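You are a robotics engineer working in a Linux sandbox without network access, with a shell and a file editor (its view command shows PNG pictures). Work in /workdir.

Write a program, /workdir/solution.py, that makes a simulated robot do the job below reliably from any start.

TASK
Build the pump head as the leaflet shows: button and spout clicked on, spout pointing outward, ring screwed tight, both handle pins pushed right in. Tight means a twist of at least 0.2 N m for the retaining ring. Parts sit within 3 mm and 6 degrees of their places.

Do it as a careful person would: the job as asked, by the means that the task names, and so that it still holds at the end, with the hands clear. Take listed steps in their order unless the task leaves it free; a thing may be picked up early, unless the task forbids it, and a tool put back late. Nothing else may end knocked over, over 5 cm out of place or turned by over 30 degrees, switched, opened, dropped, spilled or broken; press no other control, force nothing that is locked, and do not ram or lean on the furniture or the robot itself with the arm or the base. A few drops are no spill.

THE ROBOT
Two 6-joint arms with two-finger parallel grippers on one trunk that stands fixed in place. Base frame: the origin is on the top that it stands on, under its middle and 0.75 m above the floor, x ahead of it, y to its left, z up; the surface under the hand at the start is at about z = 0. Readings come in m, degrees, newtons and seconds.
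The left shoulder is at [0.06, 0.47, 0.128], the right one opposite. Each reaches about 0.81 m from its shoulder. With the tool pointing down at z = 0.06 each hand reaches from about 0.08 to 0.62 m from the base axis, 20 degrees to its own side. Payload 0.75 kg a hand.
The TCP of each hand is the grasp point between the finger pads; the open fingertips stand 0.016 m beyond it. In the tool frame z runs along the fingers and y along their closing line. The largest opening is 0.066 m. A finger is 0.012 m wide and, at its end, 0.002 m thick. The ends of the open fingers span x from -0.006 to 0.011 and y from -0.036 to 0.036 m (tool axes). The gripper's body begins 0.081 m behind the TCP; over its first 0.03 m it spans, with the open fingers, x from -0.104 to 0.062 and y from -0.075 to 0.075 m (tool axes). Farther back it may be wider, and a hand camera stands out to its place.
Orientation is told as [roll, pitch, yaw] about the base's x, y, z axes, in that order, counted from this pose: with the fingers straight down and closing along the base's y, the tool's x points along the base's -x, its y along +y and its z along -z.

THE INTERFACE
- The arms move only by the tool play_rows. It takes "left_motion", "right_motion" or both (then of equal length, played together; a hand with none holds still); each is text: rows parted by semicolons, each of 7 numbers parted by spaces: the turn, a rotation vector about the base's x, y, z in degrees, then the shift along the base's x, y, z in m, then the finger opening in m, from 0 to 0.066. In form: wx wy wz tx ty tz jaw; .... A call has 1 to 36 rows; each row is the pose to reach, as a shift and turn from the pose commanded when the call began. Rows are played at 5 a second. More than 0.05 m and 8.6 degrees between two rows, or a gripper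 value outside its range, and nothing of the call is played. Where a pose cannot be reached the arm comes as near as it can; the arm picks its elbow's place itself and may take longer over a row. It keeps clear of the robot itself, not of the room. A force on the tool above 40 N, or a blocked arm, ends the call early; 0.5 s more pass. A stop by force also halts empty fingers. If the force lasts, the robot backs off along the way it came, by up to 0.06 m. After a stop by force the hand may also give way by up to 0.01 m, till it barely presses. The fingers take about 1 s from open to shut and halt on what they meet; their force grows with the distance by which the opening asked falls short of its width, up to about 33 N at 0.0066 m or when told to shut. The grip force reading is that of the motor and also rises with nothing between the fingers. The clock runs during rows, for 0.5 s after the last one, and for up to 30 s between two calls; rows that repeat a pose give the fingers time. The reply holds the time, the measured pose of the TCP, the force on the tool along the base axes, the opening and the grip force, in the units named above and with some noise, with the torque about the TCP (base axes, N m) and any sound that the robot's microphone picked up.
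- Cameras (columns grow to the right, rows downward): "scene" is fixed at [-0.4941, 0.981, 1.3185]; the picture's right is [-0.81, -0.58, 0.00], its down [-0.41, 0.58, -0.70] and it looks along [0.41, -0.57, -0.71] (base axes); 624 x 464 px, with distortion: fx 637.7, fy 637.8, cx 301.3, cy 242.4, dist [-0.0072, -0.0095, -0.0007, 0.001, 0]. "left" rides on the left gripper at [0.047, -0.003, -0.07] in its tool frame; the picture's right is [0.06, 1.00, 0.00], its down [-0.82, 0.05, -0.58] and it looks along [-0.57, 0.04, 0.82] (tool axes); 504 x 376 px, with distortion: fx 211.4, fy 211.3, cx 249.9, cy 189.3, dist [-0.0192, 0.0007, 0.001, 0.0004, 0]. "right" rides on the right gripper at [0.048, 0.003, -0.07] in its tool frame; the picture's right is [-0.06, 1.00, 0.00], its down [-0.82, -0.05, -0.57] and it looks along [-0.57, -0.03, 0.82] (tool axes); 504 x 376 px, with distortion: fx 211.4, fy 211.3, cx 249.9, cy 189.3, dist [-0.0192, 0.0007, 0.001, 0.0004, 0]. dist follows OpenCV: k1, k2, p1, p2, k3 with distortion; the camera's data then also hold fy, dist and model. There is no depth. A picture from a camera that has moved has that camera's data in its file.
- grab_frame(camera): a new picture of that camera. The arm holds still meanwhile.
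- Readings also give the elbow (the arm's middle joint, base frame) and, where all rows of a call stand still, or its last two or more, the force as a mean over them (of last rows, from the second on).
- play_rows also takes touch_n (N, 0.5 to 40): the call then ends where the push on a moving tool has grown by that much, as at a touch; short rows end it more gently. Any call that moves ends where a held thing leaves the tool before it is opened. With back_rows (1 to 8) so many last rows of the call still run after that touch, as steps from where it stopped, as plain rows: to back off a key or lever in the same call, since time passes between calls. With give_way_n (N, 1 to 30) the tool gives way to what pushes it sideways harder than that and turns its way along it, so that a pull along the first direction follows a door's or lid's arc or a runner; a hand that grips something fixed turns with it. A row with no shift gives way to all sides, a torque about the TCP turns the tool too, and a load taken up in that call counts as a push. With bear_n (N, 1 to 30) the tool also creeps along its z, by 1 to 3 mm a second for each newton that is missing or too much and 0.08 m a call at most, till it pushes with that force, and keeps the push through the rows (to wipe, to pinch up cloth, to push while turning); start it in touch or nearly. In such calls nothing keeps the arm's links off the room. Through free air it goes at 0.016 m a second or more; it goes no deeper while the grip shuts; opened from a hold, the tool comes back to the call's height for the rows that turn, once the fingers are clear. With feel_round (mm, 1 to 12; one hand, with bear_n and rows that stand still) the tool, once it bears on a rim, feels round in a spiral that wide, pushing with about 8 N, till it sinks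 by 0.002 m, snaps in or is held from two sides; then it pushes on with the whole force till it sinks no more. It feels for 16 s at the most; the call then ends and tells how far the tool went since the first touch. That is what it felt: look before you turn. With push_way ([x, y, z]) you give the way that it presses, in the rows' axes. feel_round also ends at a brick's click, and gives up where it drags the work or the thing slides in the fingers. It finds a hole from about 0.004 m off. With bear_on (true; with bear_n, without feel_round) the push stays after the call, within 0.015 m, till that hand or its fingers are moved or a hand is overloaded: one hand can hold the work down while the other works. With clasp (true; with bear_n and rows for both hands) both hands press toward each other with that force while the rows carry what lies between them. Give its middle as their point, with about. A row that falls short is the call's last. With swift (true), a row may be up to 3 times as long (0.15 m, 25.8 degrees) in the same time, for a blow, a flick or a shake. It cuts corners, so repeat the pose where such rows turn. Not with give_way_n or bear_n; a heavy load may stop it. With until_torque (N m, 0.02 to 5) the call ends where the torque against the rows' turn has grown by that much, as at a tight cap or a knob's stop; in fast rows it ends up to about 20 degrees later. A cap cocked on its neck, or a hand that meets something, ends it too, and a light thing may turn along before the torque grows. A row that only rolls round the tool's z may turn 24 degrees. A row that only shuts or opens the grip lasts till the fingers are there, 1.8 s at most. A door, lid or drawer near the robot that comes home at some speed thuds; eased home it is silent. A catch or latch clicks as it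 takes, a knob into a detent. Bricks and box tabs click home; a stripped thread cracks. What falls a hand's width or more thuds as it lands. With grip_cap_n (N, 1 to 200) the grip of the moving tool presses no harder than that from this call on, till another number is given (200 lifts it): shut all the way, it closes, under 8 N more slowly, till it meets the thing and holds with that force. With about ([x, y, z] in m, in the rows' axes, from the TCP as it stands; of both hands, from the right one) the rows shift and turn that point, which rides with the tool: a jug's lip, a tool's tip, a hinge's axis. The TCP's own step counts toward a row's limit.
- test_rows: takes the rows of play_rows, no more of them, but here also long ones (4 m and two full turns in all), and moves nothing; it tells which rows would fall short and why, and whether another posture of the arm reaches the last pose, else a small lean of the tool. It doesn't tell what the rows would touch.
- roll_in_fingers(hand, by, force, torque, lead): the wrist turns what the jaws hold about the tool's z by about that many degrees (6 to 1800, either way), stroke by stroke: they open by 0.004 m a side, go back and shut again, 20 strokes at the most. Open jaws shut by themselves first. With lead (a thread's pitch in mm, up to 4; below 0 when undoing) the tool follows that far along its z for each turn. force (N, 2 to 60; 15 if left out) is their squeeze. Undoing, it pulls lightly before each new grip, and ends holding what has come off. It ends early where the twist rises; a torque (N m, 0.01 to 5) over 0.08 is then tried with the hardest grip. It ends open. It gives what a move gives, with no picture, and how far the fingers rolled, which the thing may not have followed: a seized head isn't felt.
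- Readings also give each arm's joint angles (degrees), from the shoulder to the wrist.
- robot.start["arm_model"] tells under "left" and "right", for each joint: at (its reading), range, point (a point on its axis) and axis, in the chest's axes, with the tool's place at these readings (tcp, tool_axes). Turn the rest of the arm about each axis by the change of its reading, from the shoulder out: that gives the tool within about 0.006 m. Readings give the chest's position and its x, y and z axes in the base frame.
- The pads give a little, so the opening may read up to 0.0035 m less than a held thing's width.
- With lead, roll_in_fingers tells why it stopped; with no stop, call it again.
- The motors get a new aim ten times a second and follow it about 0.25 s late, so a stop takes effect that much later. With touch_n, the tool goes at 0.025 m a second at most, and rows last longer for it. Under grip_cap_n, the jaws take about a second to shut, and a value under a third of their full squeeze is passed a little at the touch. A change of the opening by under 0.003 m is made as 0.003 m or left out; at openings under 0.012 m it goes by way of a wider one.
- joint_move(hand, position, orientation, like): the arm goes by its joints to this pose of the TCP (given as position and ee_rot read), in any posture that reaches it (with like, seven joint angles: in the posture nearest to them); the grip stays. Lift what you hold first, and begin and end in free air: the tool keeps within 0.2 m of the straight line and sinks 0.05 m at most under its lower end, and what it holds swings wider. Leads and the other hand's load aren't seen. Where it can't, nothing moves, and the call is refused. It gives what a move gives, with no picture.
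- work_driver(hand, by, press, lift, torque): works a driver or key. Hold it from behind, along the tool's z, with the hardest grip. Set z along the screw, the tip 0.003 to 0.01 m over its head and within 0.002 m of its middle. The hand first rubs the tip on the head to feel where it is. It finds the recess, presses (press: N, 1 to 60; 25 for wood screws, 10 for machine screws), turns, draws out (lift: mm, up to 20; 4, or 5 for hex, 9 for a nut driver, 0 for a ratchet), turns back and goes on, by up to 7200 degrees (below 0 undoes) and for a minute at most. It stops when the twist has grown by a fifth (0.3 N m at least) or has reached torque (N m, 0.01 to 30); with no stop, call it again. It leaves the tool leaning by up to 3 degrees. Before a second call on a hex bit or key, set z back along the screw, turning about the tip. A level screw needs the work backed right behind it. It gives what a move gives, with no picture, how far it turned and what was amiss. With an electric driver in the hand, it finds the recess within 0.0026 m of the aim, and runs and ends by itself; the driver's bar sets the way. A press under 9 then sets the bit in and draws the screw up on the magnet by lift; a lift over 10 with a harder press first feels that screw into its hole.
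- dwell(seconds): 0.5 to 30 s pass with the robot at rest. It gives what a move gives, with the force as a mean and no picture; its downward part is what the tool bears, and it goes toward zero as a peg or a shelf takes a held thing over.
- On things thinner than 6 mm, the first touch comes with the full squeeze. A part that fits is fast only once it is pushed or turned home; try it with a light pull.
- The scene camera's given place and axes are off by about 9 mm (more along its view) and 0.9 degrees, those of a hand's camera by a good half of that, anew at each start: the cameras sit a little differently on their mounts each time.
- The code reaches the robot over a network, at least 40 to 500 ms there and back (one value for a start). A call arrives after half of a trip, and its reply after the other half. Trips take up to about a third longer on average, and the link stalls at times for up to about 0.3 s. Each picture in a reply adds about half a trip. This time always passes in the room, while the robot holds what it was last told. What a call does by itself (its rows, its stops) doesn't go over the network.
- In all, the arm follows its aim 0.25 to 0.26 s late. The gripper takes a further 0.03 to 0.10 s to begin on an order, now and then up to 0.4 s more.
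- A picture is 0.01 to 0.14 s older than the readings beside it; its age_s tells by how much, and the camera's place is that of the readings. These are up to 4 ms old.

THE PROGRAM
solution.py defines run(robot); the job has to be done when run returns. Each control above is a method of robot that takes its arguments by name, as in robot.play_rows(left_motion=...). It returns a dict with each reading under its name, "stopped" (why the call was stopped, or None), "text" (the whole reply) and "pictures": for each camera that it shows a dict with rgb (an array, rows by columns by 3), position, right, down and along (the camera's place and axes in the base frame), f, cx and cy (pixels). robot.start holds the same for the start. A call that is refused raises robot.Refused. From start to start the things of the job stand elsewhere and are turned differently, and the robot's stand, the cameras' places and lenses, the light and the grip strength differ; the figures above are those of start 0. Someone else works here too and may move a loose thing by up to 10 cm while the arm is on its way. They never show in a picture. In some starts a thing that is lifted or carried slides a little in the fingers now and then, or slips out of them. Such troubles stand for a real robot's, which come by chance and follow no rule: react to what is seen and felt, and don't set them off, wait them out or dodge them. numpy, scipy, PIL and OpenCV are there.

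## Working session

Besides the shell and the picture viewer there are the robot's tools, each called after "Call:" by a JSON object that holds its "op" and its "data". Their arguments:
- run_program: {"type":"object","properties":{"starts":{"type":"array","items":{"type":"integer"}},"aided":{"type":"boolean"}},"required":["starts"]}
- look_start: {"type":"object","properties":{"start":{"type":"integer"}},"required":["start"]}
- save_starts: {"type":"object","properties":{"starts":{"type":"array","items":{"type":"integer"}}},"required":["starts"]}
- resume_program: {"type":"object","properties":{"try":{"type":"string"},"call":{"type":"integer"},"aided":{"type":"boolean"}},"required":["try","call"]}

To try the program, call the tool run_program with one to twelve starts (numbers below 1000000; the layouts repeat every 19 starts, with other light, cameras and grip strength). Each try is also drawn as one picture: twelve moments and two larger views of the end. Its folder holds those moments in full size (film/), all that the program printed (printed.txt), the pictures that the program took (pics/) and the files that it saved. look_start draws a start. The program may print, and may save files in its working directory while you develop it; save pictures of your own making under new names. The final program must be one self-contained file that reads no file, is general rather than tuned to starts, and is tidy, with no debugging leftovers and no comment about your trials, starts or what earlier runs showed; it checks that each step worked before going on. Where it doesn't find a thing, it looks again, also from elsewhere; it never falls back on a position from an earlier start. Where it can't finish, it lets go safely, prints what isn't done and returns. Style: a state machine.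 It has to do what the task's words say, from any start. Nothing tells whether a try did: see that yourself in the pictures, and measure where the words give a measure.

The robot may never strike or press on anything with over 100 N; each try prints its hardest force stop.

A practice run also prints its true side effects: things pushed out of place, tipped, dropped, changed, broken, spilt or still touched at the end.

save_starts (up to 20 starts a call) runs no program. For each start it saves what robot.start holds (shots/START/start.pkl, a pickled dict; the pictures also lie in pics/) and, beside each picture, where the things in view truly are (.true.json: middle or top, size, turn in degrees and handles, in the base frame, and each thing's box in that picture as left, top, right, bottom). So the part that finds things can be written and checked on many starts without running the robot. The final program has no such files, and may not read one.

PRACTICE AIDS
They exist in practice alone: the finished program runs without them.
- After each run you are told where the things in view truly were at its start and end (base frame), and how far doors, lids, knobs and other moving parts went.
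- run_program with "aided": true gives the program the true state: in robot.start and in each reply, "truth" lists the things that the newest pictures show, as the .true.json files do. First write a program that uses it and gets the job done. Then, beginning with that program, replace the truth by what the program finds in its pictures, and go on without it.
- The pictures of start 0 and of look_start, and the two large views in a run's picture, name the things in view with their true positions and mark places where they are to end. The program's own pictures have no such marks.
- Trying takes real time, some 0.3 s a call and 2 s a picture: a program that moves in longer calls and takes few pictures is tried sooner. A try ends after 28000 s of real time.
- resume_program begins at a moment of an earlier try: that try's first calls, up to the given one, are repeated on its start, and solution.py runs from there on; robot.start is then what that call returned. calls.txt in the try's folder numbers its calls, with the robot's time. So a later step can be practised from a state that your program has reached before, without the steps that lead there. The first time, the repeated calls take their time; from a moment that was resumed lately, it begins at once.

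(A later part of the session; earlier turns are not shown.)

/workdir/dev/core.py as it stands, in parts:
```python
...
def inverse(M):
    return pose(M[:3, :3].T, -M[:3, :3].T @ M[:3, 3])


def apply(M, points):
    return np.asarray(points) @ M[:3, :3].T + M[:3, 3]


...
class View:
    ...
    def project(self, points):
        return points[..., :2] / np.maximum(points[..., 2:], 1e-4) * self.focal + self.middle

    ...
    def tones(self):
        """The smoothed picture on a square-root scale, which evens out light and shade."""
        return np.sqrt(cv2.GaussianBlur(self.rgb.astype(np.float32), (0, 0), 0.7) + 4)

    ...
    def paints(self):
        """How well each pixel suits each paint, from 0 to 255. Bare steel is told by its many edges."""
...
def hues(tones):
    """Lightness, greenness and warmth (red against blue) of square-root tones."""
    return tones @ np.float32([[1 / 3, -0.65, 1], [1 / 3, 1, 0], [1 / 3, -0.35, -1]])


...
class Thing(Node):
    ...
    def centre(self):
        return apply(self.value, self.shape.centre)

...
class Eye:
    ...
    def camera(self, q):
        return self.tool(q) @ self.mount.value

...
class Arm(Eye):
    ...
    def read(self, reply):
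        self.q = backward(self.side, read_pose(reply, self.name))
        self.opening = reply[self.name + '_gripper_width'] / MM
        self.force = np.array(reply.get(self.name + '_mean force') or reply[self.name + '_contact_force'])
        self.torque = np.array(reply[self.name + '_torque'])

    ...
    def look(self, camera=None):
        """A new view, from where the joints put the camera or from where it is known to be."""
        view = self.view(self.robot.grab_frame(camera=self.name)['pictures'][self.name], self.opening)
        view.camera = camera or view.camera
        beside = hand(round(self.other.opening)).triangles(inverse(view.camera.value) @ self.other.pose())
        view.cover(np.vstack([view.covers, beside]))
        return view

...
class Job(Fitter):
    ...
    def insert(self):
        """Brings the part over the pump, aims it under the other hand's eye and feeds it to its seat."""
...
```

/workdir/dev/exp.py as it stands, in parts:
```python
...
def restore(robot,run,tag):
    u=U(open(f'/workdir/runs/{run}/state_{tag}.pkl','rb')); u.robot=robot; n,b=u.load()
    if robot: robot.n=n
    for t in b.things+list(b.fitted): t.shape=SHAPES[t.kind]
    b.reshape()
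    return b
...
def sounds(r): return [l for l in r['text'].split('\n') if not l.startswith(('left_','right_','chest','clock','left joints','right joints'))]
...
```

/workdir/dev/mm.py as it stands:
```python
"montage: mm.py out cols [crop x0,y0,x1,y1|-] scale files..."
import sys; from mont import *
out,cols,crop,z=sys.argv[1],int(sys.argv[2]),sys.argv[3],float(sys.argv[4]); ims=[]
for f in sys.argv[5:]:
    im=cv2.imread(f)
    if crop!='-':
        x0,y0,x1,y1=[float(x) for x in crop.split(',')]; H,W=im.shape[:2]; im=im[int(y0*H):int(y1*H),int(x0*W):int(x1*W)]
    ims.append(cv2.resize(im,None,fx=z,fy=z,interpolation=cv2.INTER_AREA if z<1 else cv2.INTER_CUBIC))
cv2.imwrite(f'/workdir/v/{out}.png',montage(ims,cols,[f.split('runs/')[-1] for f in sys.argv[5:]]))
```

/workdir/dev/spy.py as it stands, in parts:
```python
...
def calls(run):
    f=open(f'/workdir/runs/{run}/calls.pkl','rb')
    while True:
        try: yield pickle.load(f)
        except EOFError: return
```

View /workdir/v/a.png

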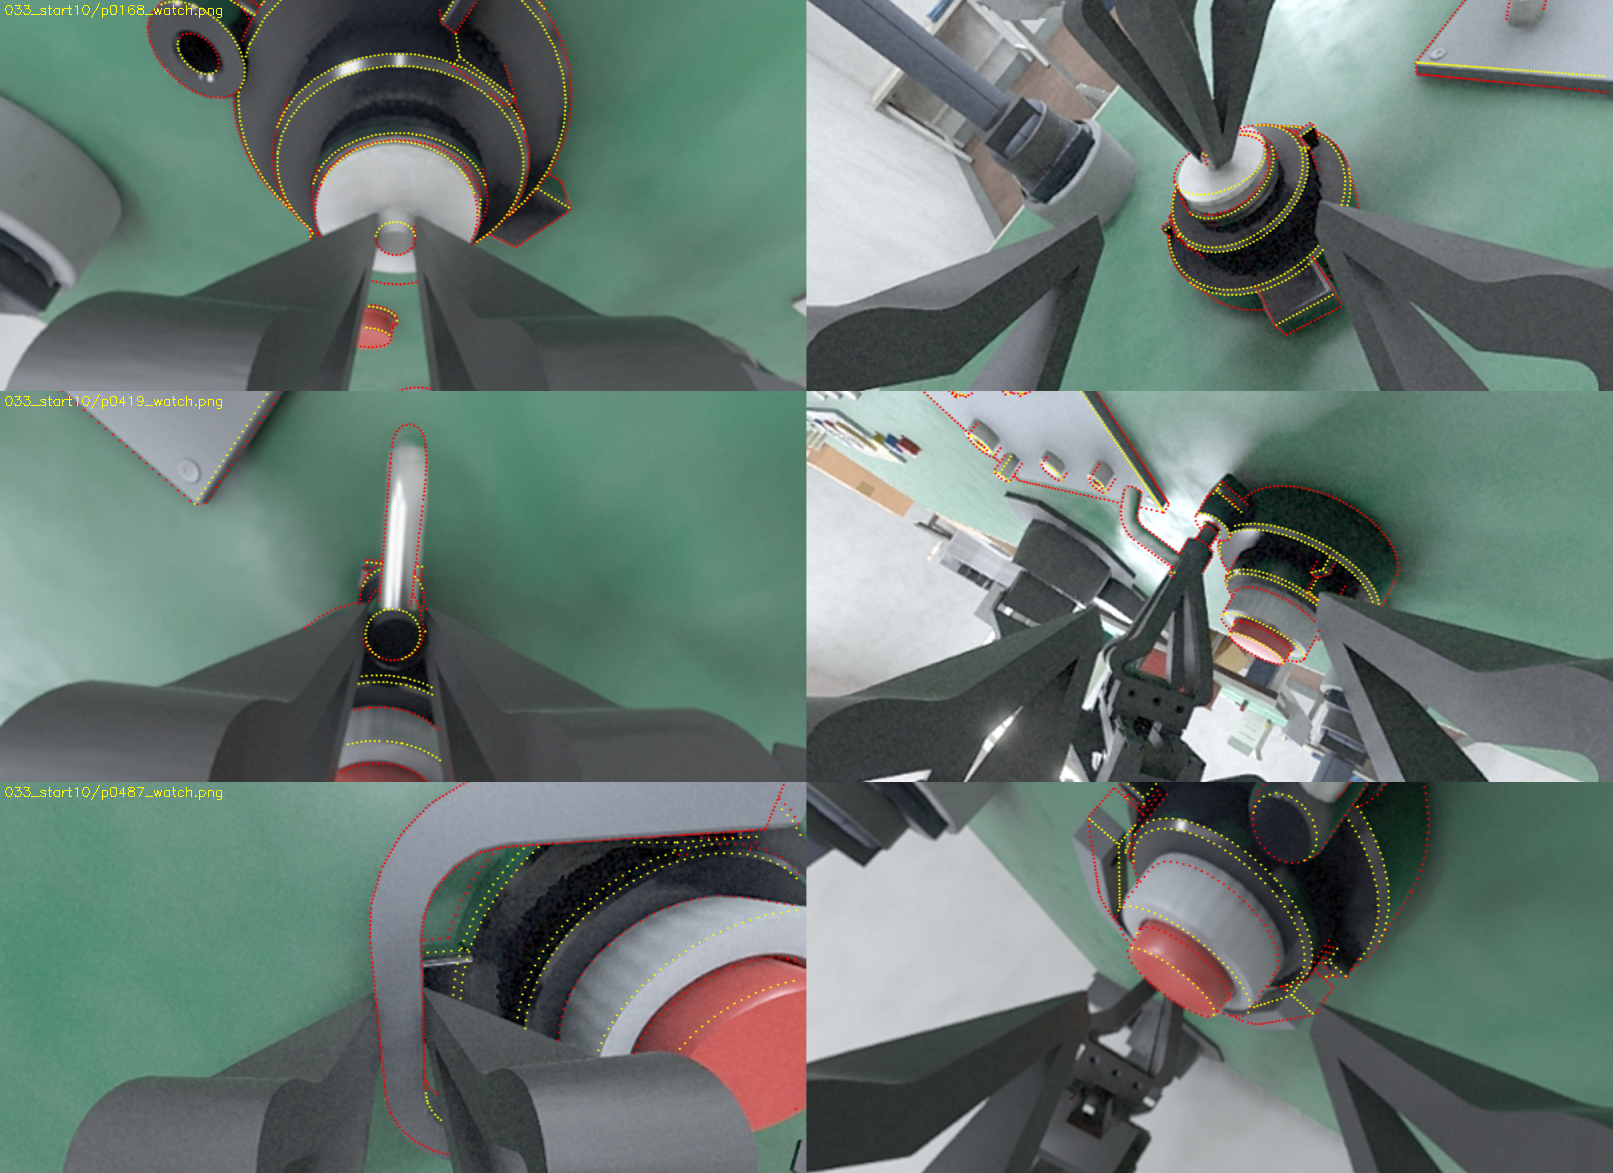

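```bash
cd /workdir/dev; cat > /tmp/c.py <<'E'
import sys; sys.path.insert(0,'/workdir/dev')
from exp import *
run=sys.argv[1]; a,b=int(sys.argv[2]),int(sys.argv[3])
for n,name,k,r in calls(run):
    if a<=n<=b and name!='grab_frame':
        h=[s for s in ('left','right') if s+'_motion' in k or k.get('hand')==s]
        for s in h: print(n,name,s,len(k.get(s+'_motion','').split(';')),'t',r['clock'],(np.array(r[s+'_position'])*1000).round(1),'w %.1f'%(r[s+'_gripper_width']*1000),'F',r[s+'_contact_force'],'T',r[s+'_torque'],r['stopped'] or '',[l for l in sounds(r) if 'heard' in l or 'short' in l])
    elif a<=n<=b and len(sys.argv)>4: print(n,[(t['name'],(np.array(t['centre'])*1000).round(1).tolist(),t['yaw'],t['tilt']) for t in r['truth'] if any(x in t['name'] for x in sys.argv[4:])])
E
cp /tmp/c.py c.py; python3 c.py 033_start4 138 147 bellows; python3 c.py 033_start10 296 322 retaining housing; python3 c.py 033_start10 323 375 retaining housing | grep -v play_rows
```

```text
138 play_rows right 5 t 284.1 [ 190.8 -274.4   70.8] w 20.0 F [0.1, 0.8, 0.5] T [-0.16, 0.18, -0.03]  []
139 play_rows right 7 t 286.3 [ 190.6 -276.9   56.1] w 20.0 F [-0.1, -1.8, -1.4] T [0.2, -0.18, 0.03]  []
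140 play_rows right 3 t 287.9 [ 190.5 -276.7   56.3] w 10.7 F [-1.0, -0.7, 0.3] T [0.17, -0.15, 0.0]  []
141 play_rows right 8 t 290.2 [ 190.7 -277.2   78.6] w 10.7 F [0.1, 0.6, -1.7] T [0.12, -0.01, -0.02]  []
142 [('pump bellows', [190.0, -280.0, 45.0], 105.0, 0)]
143 play_rows right 12 t 294.0 [ 205.8 -235.7  156.4] w 10.7 F [-2.3, -5.7, -1.9] T [-0.26, 0.06, 0.04]  []
144 play_rows right 12 t 297.2 [250.  -41.6 158. ] w 10.7 F [-3.6, -8.7, -2.7] T [-0.21, 0.15, 0.03]  []
145 play_rows right 11 t 299.4 [253.6   0.9 149.3] w 0.0 F [-0.1, 0.8, -0.7] T [-0.06, 0.0, 0.04] stopped in row 6 (right hand): the held thing left the tool; the commanded pose is now the measured one []
146 joint_move left 1 t 300.4 [290.1 447.4 241.1] w 32.2 F [1.9, -0.2, 0.0] T [0.02, -0.1, 0.01]  []
147 joint_move right 1 t 301.4 [254.    0.7 149.3] w 0.0 F [-1.2, -1.9, -1.1] T [0.11, 0.02, 0.0]  []
296 play_rows right 11 t 487.7 [ 365.6 -194.2  202.6] w 66.0 F [7.3, 6.2, 1.8] T [0.16, -0.15, -0.04]  []
297 play_rows right 11 t 490.5 [ 338.1 -401.4  237.8] w 66.0 F [6.2, 2.4, 2.1] T [0.13, -0.19, 0.0]  []
298 play_rows right 11 t 493.3 [ 301.9 -458.5  239.6] w 66.0 F [1.1, -0.2, -0.9] T [0.05, -0.23, 0.04]  []
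299 play_rows left 11 t 496.2 [245.8 164.2 144.1] w 66.0 F [-6.6, 5.8, -1.2] T [-0.11, -0.05, 0.07]  []
300 play_rows left 11 t 499.0 [219.7 124.4 113.2] w 66.0 F [-4.8, 7.4, -0.4] T [0.11, 0.19, -0.08]  []
301 play_rows left 11 t 501.8 [197.7  73.4 101.7] w 66.0 F [-3.3, 8.7, -0.8] T [-0.07, 0.04, 0.01]  []
302 play_rows left 11 t 504.6 [190.6  57.5  96.4] w 66.0 F [-0.6, 0.6, -0.9] T [0.08, 0.0, -0.01]  []
303 [('pump housing', [188.0, 56.0, 27.0], -114.0, 0), ('retaining ring', [189.0, 56.0, 62.0], 9.0, 0)]
304 play_rows left 5 t 506.6 [188.   54.4  85.5] w 66.0 F [0.4, -0.8, -0.9] T [-0.09, 0.0, 0.01]  []
305 play_rows left 7 t 508.8 [188.8  53.3  71.3] w 66.0 F [1.3, -5.1, 0.0] T [0.11, 0.08, 0.02]  []
306 play_rows left 5 t 510.4 [188.8  53.6  71.2] w 66.0 F [0.6, -5.2, 1.0] T [0.2, 0.09, 0.05]  []
307 play_rows left 5 t 512.0 [188.7  53.8  71.1] w 66.0 F [0.9, -5.5, 1.0] T [0.14, 0.08, 0.01]  []
308 play_rows left 3 t 513.4 [188.7  53.5  71.2] w 60.0 F [-0.1, -1.3, -0.6] T [0.06, 0.07, -0.02]  []
309 play_rows left 8 t 515.8 [188.6  53.9  68.9] w 60.2 F [0.4, -1.4, 15.9] T [-0.17, 0.0, -0.01]  []
310 play_rows left 6 t 517.6 [188.1  54.4  66.9] w 60.0 F [0.3, -4.7, 18.0] T [0.2, -0.07, 0.07]  []
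311 play_rows left 6 t 519.4 [187.7  54.9  66.4] w 60.0 F [-0.2, 1.3, 16.1] T [-0.23, -0.13, 0.03]  []
312 play_rows left 6 t 521.2 [187.6  55.6  66.1] w 60.0 F [-1.5, 1.5, 13.1] T [-0.29, -0.18, 0.02]  []
313 play_rows left 6 t 523.0 [188.   56.   65.6] w 60.0 F [0.3, -5.6, 17.7] T [0.19, 0.06, 0.09]  []
314 play_rows left 6 t 524.8 [188.5  56.4  65.1] w 60.0 F [0.7, 1.4, 16.0] T [-0.04, 0.02, 0.11]  []
315 play_rows left 6 t 526.6 [188.8  56.4  65. ] w 60.0 F [1.0, 2.5, 15.9] T [-0.06, -0.02, 0.1]  []
316 play_rows left 6 t 528.4 [189.3  56.4  64.5] w 60.0 F [0.6, -4.6, 16.8] T [0.13, 0.05, 0.1]  []
317 play_rows left 6 t 530.1 [189.7  56.3  64. ] w 60.0 F [1.3, -1.7, 14.4] T [-0.06, 0.05, 0.1]  []
318 play_rows left 6 t 532.0 [189.4  56.1  63.6] w 60.0 F [1.5, -2.1, 14.3] T [-0.05, 0.1, 0.07]  []
319 play_rows left 6 t 533.8 [189.1  56.5  63.5] w 60.0 F [0.5, -0.5, 13.7] T [-0.35, -0.04, 0.31]  []
320 play_rows left 3 t 535.0 [189.1  56.6  63.6] w 60.0 F [1.2, -1.9, 0.4] T [0.05, 0.07, 0.01]  []
321 play_rows left 3 t 536.2 [189.1  56.6  63.7] w 66.0 F [0.9, -0.6, -0.5] T [0.01, 0.0, 0.0]  []
322 play_rows left 8 t 538.5 [189.   56.4  92. ] w 66.0 F [-1.0, 6.0, -3.8] T [-0.19, -0.06, -0.02]  []
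325 [('pump housing', [187.0, 57.0, 27.0], -133.0, 0), ('retaining ring', [187.0, 56.0, 59.0], 71.0, 0)]
328 [('pump housing', [187.0, 57.0, 27.0], -133.0, 0), ('retaining ring', [187.0, 56.0, 59.0], 71.0, 0)]
332 [('pump housing', [187.0, 57.0, 27.0], -133.0, 0), ('retaining ring', [187.0, 56.0, 59.0], 71.0, 0)]
353 [('pump housing', [185.0, 59.0, 27.0], -180.0, 0), ('retaining ring', [185.0, 59.0, 56.0], 133.0, 0)]
356 [('pump housing', [185.0, 59.0, 27.0], -180.0, 0), ('retaining ring', [185.0, 59.0, 56.0], 133.0, 0)]
360 [('pump housing', [185.0, 59.0, 27.0], -180.0, 0), ('retaining ring', [185.0, 59.0, 56.0], 133.0, 0)]
374 [('pump housing', [187.0, 60.0, 27.0], 129.0, 0), ('retaining ring', [186.0, 60.0, 56.0], 82.0, 0)]
```

```bash
cd /workdir
cat > dev/rp.py <<'E'
"Dev only: offline replay of recorded pictures against a checkpointed job."
from exp import *
import functools
@functools.lru_cache(2)
def allcalls(run): return {n:(name,k,r) for n,name,k,r in calls(run)}
def marks(run): return [(int(l.split()[1]),l.split()[0]) for l in open(f'/workdir/runs/{run}/marks.txt')]
class Fake:
    class Refused(Exception): pass
    def __init__(s): s.pics={}; s.truth=None; s.n=0
    def grab_frame(s,camera): return s.pics[camera]
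def state(run,tag):
    "job, and an iterator that plays the state's calls and yields at each picture"
    fake=Fake(); job=restore(fake,run,tag); C=allcalls(run); n0=fake.n
    n1=min([n for n,_ in marks(run) if n>n0]+[max(C)])
    def play():
        for n in range(n0+1,n1+1):
            name,k,r=C[n]; fake.n=n
            if r.get('truth'): fake.truth=r['truth']
            if name=='grab_frame': fake.pics[k['camera']]=r; yield n,next(a for a in job.arms if a.name==k['camera'])
            elif 'left_position' in r:
                for a in job.arms: a.read(r)
    return job,play()
def tags(run,what): return [t for n,t in marks(run) if t.split('_',1)[1] in what]
E
cd dev; cat > /tmp/t.py <<'E'
import sys; sys.path.insert(0,'/workdir/dev')
from rp import *
ims=[]
for run in ('033_start10','033_start0','033_start2'):
    t=tags(run,['screw'])[1]; job,it=state(run,t)
    vs=[a.look() for n,a in it]
    v=vs[-1]; hue=hues(v.tones()); mat=(hue[...,1]>MAT)&(v.free>0); level=np.percentile(hue[...,0][mat],30)
    c=v.project(apply(inverse(v.camera.value),job.pump.centre()))
    P=v.paints()
    row=[v.rgb[:,:,::-1],cv2.applyColorMap((hue[...,0]/level*200).clip(0,255).astype(np.uint8),cv2.COLORMAP_JET),cv2.applyColorMap((hue[...,1]/level*8*100).clip(0,255).astype(np.uint8),cv2.COLORMAP_JET),cv2.merge([P[...,0],P[...,-1],P[...,2]])]
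    ims.append(np.hstack([cv2.resize(cv2.getRectSubPix(np.ascontiguousarray(x),(160,160),tuple(map(float,c))),None,fx=2.5,fy=2.5) for x in row]))
cv2.imwrite('/workdir/v/a.png',np.vstack(ims))
E
export OMP_NUM_THREADS=1; python3 /tmp/t.py
```

```text
(no output)
```

View /workdir/v/a.png

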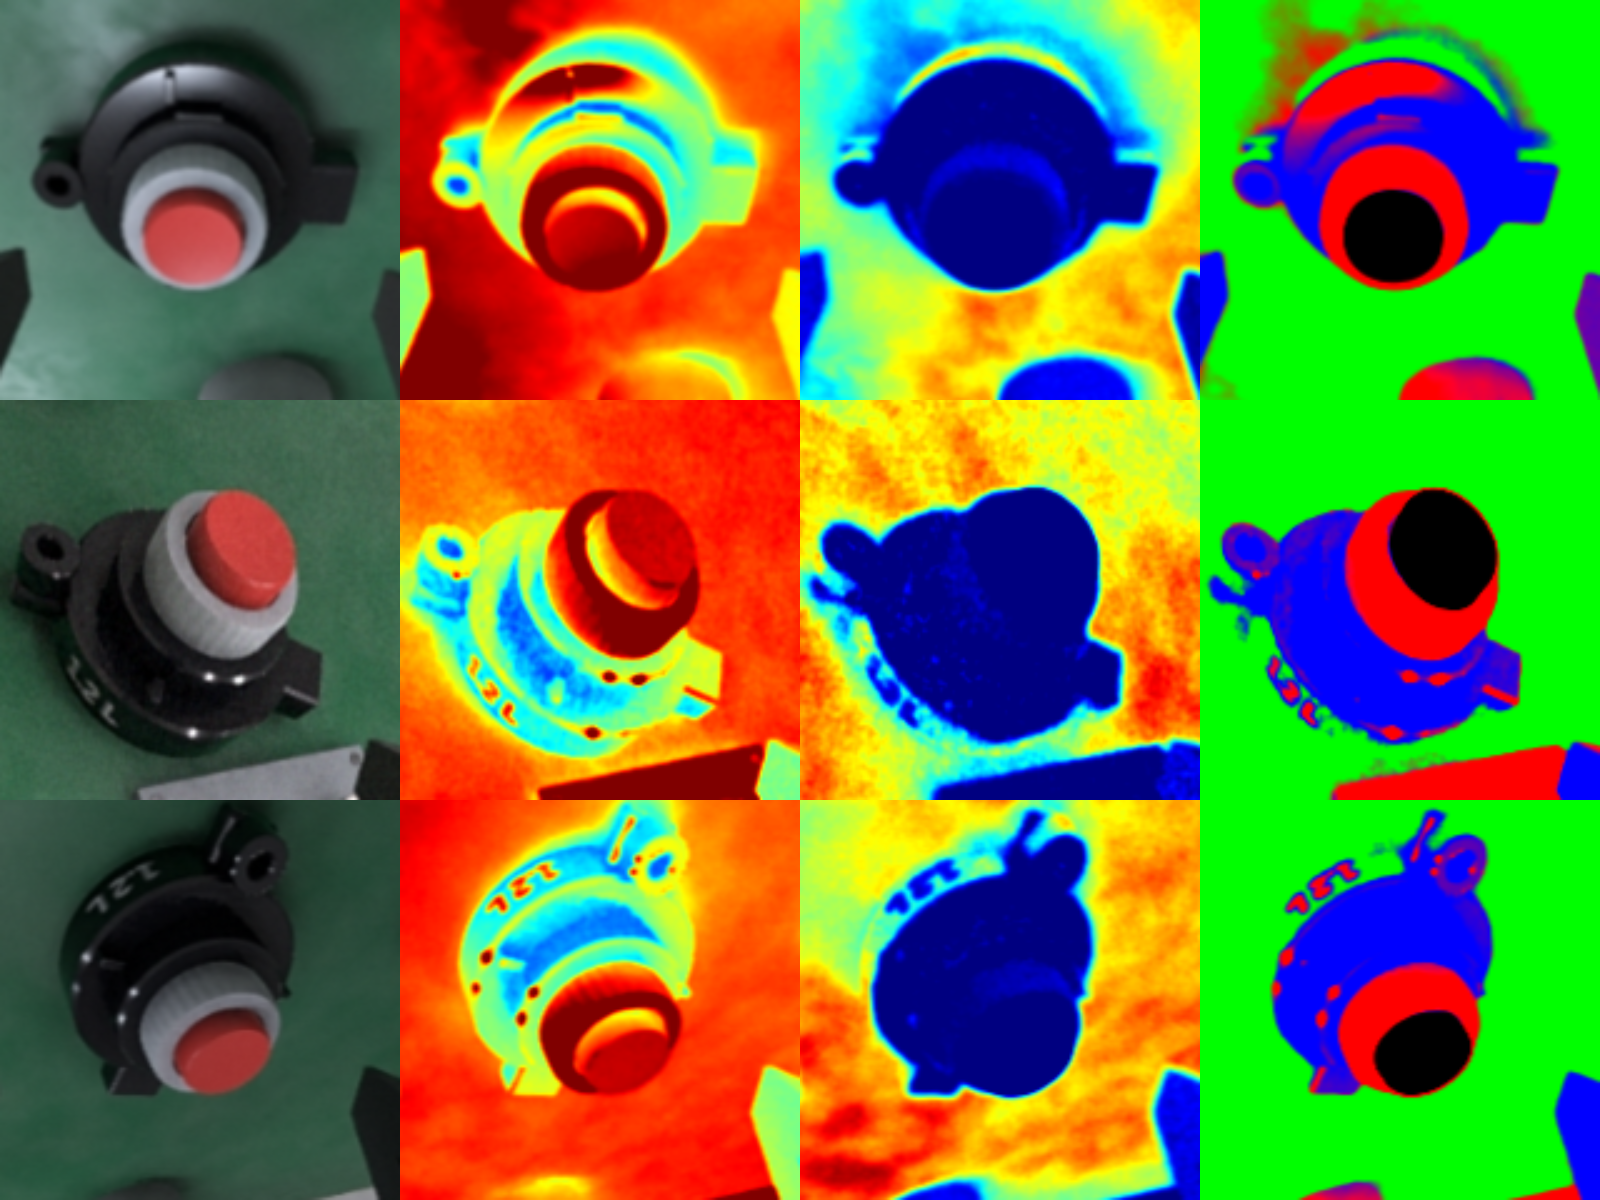

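```bash
cd /workdir; ls runs/033_start0/p05*; ls runs/03[012]_start4/*.png | tr '\n' ' '; python3 dev/mm.py a 1 0,0.05,1,0.8 0.8 runs/033_start0/p0522_watch.png runs/033_start0/p0589_watch.png 2>&1 | tail -1
```

```text
runs/033_start0/p0518_watch.png
runs/033_start0/p0521_watch.png
runs/033_start0/p0527_watch.png
runs/033_start0/p0533_watch.png
runs/033_start0/p0539_watch.png
runs/033_start0/p0552_watch.png
runs/033_start0/p0555_watch.png
runs/033_start0/p0560_watch.png
runs/033_start0/p0570_watch.png
runs/033_start0/p0573_watch.png
runs/033_start0/p0576_watch.png
runs/033_start0/p0583_watch.png
runs/033_start0/p0586_watch.png
runs/033_start0/p0589_watch.png
runs/033_start0/p0592_watch.png
runs/030_start4/above.png runs/030_start4/film.png runs/030_start4/in1.png runs/030_start4/in15.png runs/030_start4/in21.png runs/030_start4/in5.png runs/030_start4/in9.png runs/030_start4/offered.png runs/031_start4/film.png runs/031_start4/left.png runs/032_start4/film.png AttributeError: 'NoneType' object has no attribute 'shape'
```

```bash
cd /workdir; python3 dev/mm.py a 1 0,0.05,1,0.8 0.8 runs/033_start0/p0527_watch.png runs/033_start0/p0586_watch.png; python3 -c "
import cv2,numpy as np
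a=cv2.imread('v/a.png'); b=cv2.imread('runs/030_start4/offered.png'); b=cv2.resize(b,(a.shape[1],int(b.shape[0]*a.shape[1]/b.shape[1])),interpolation=cv2.INTER_AREA); cv2.imwrite('v/a.png',np.vstack([a,b]))"
```

```text
(no output)
```

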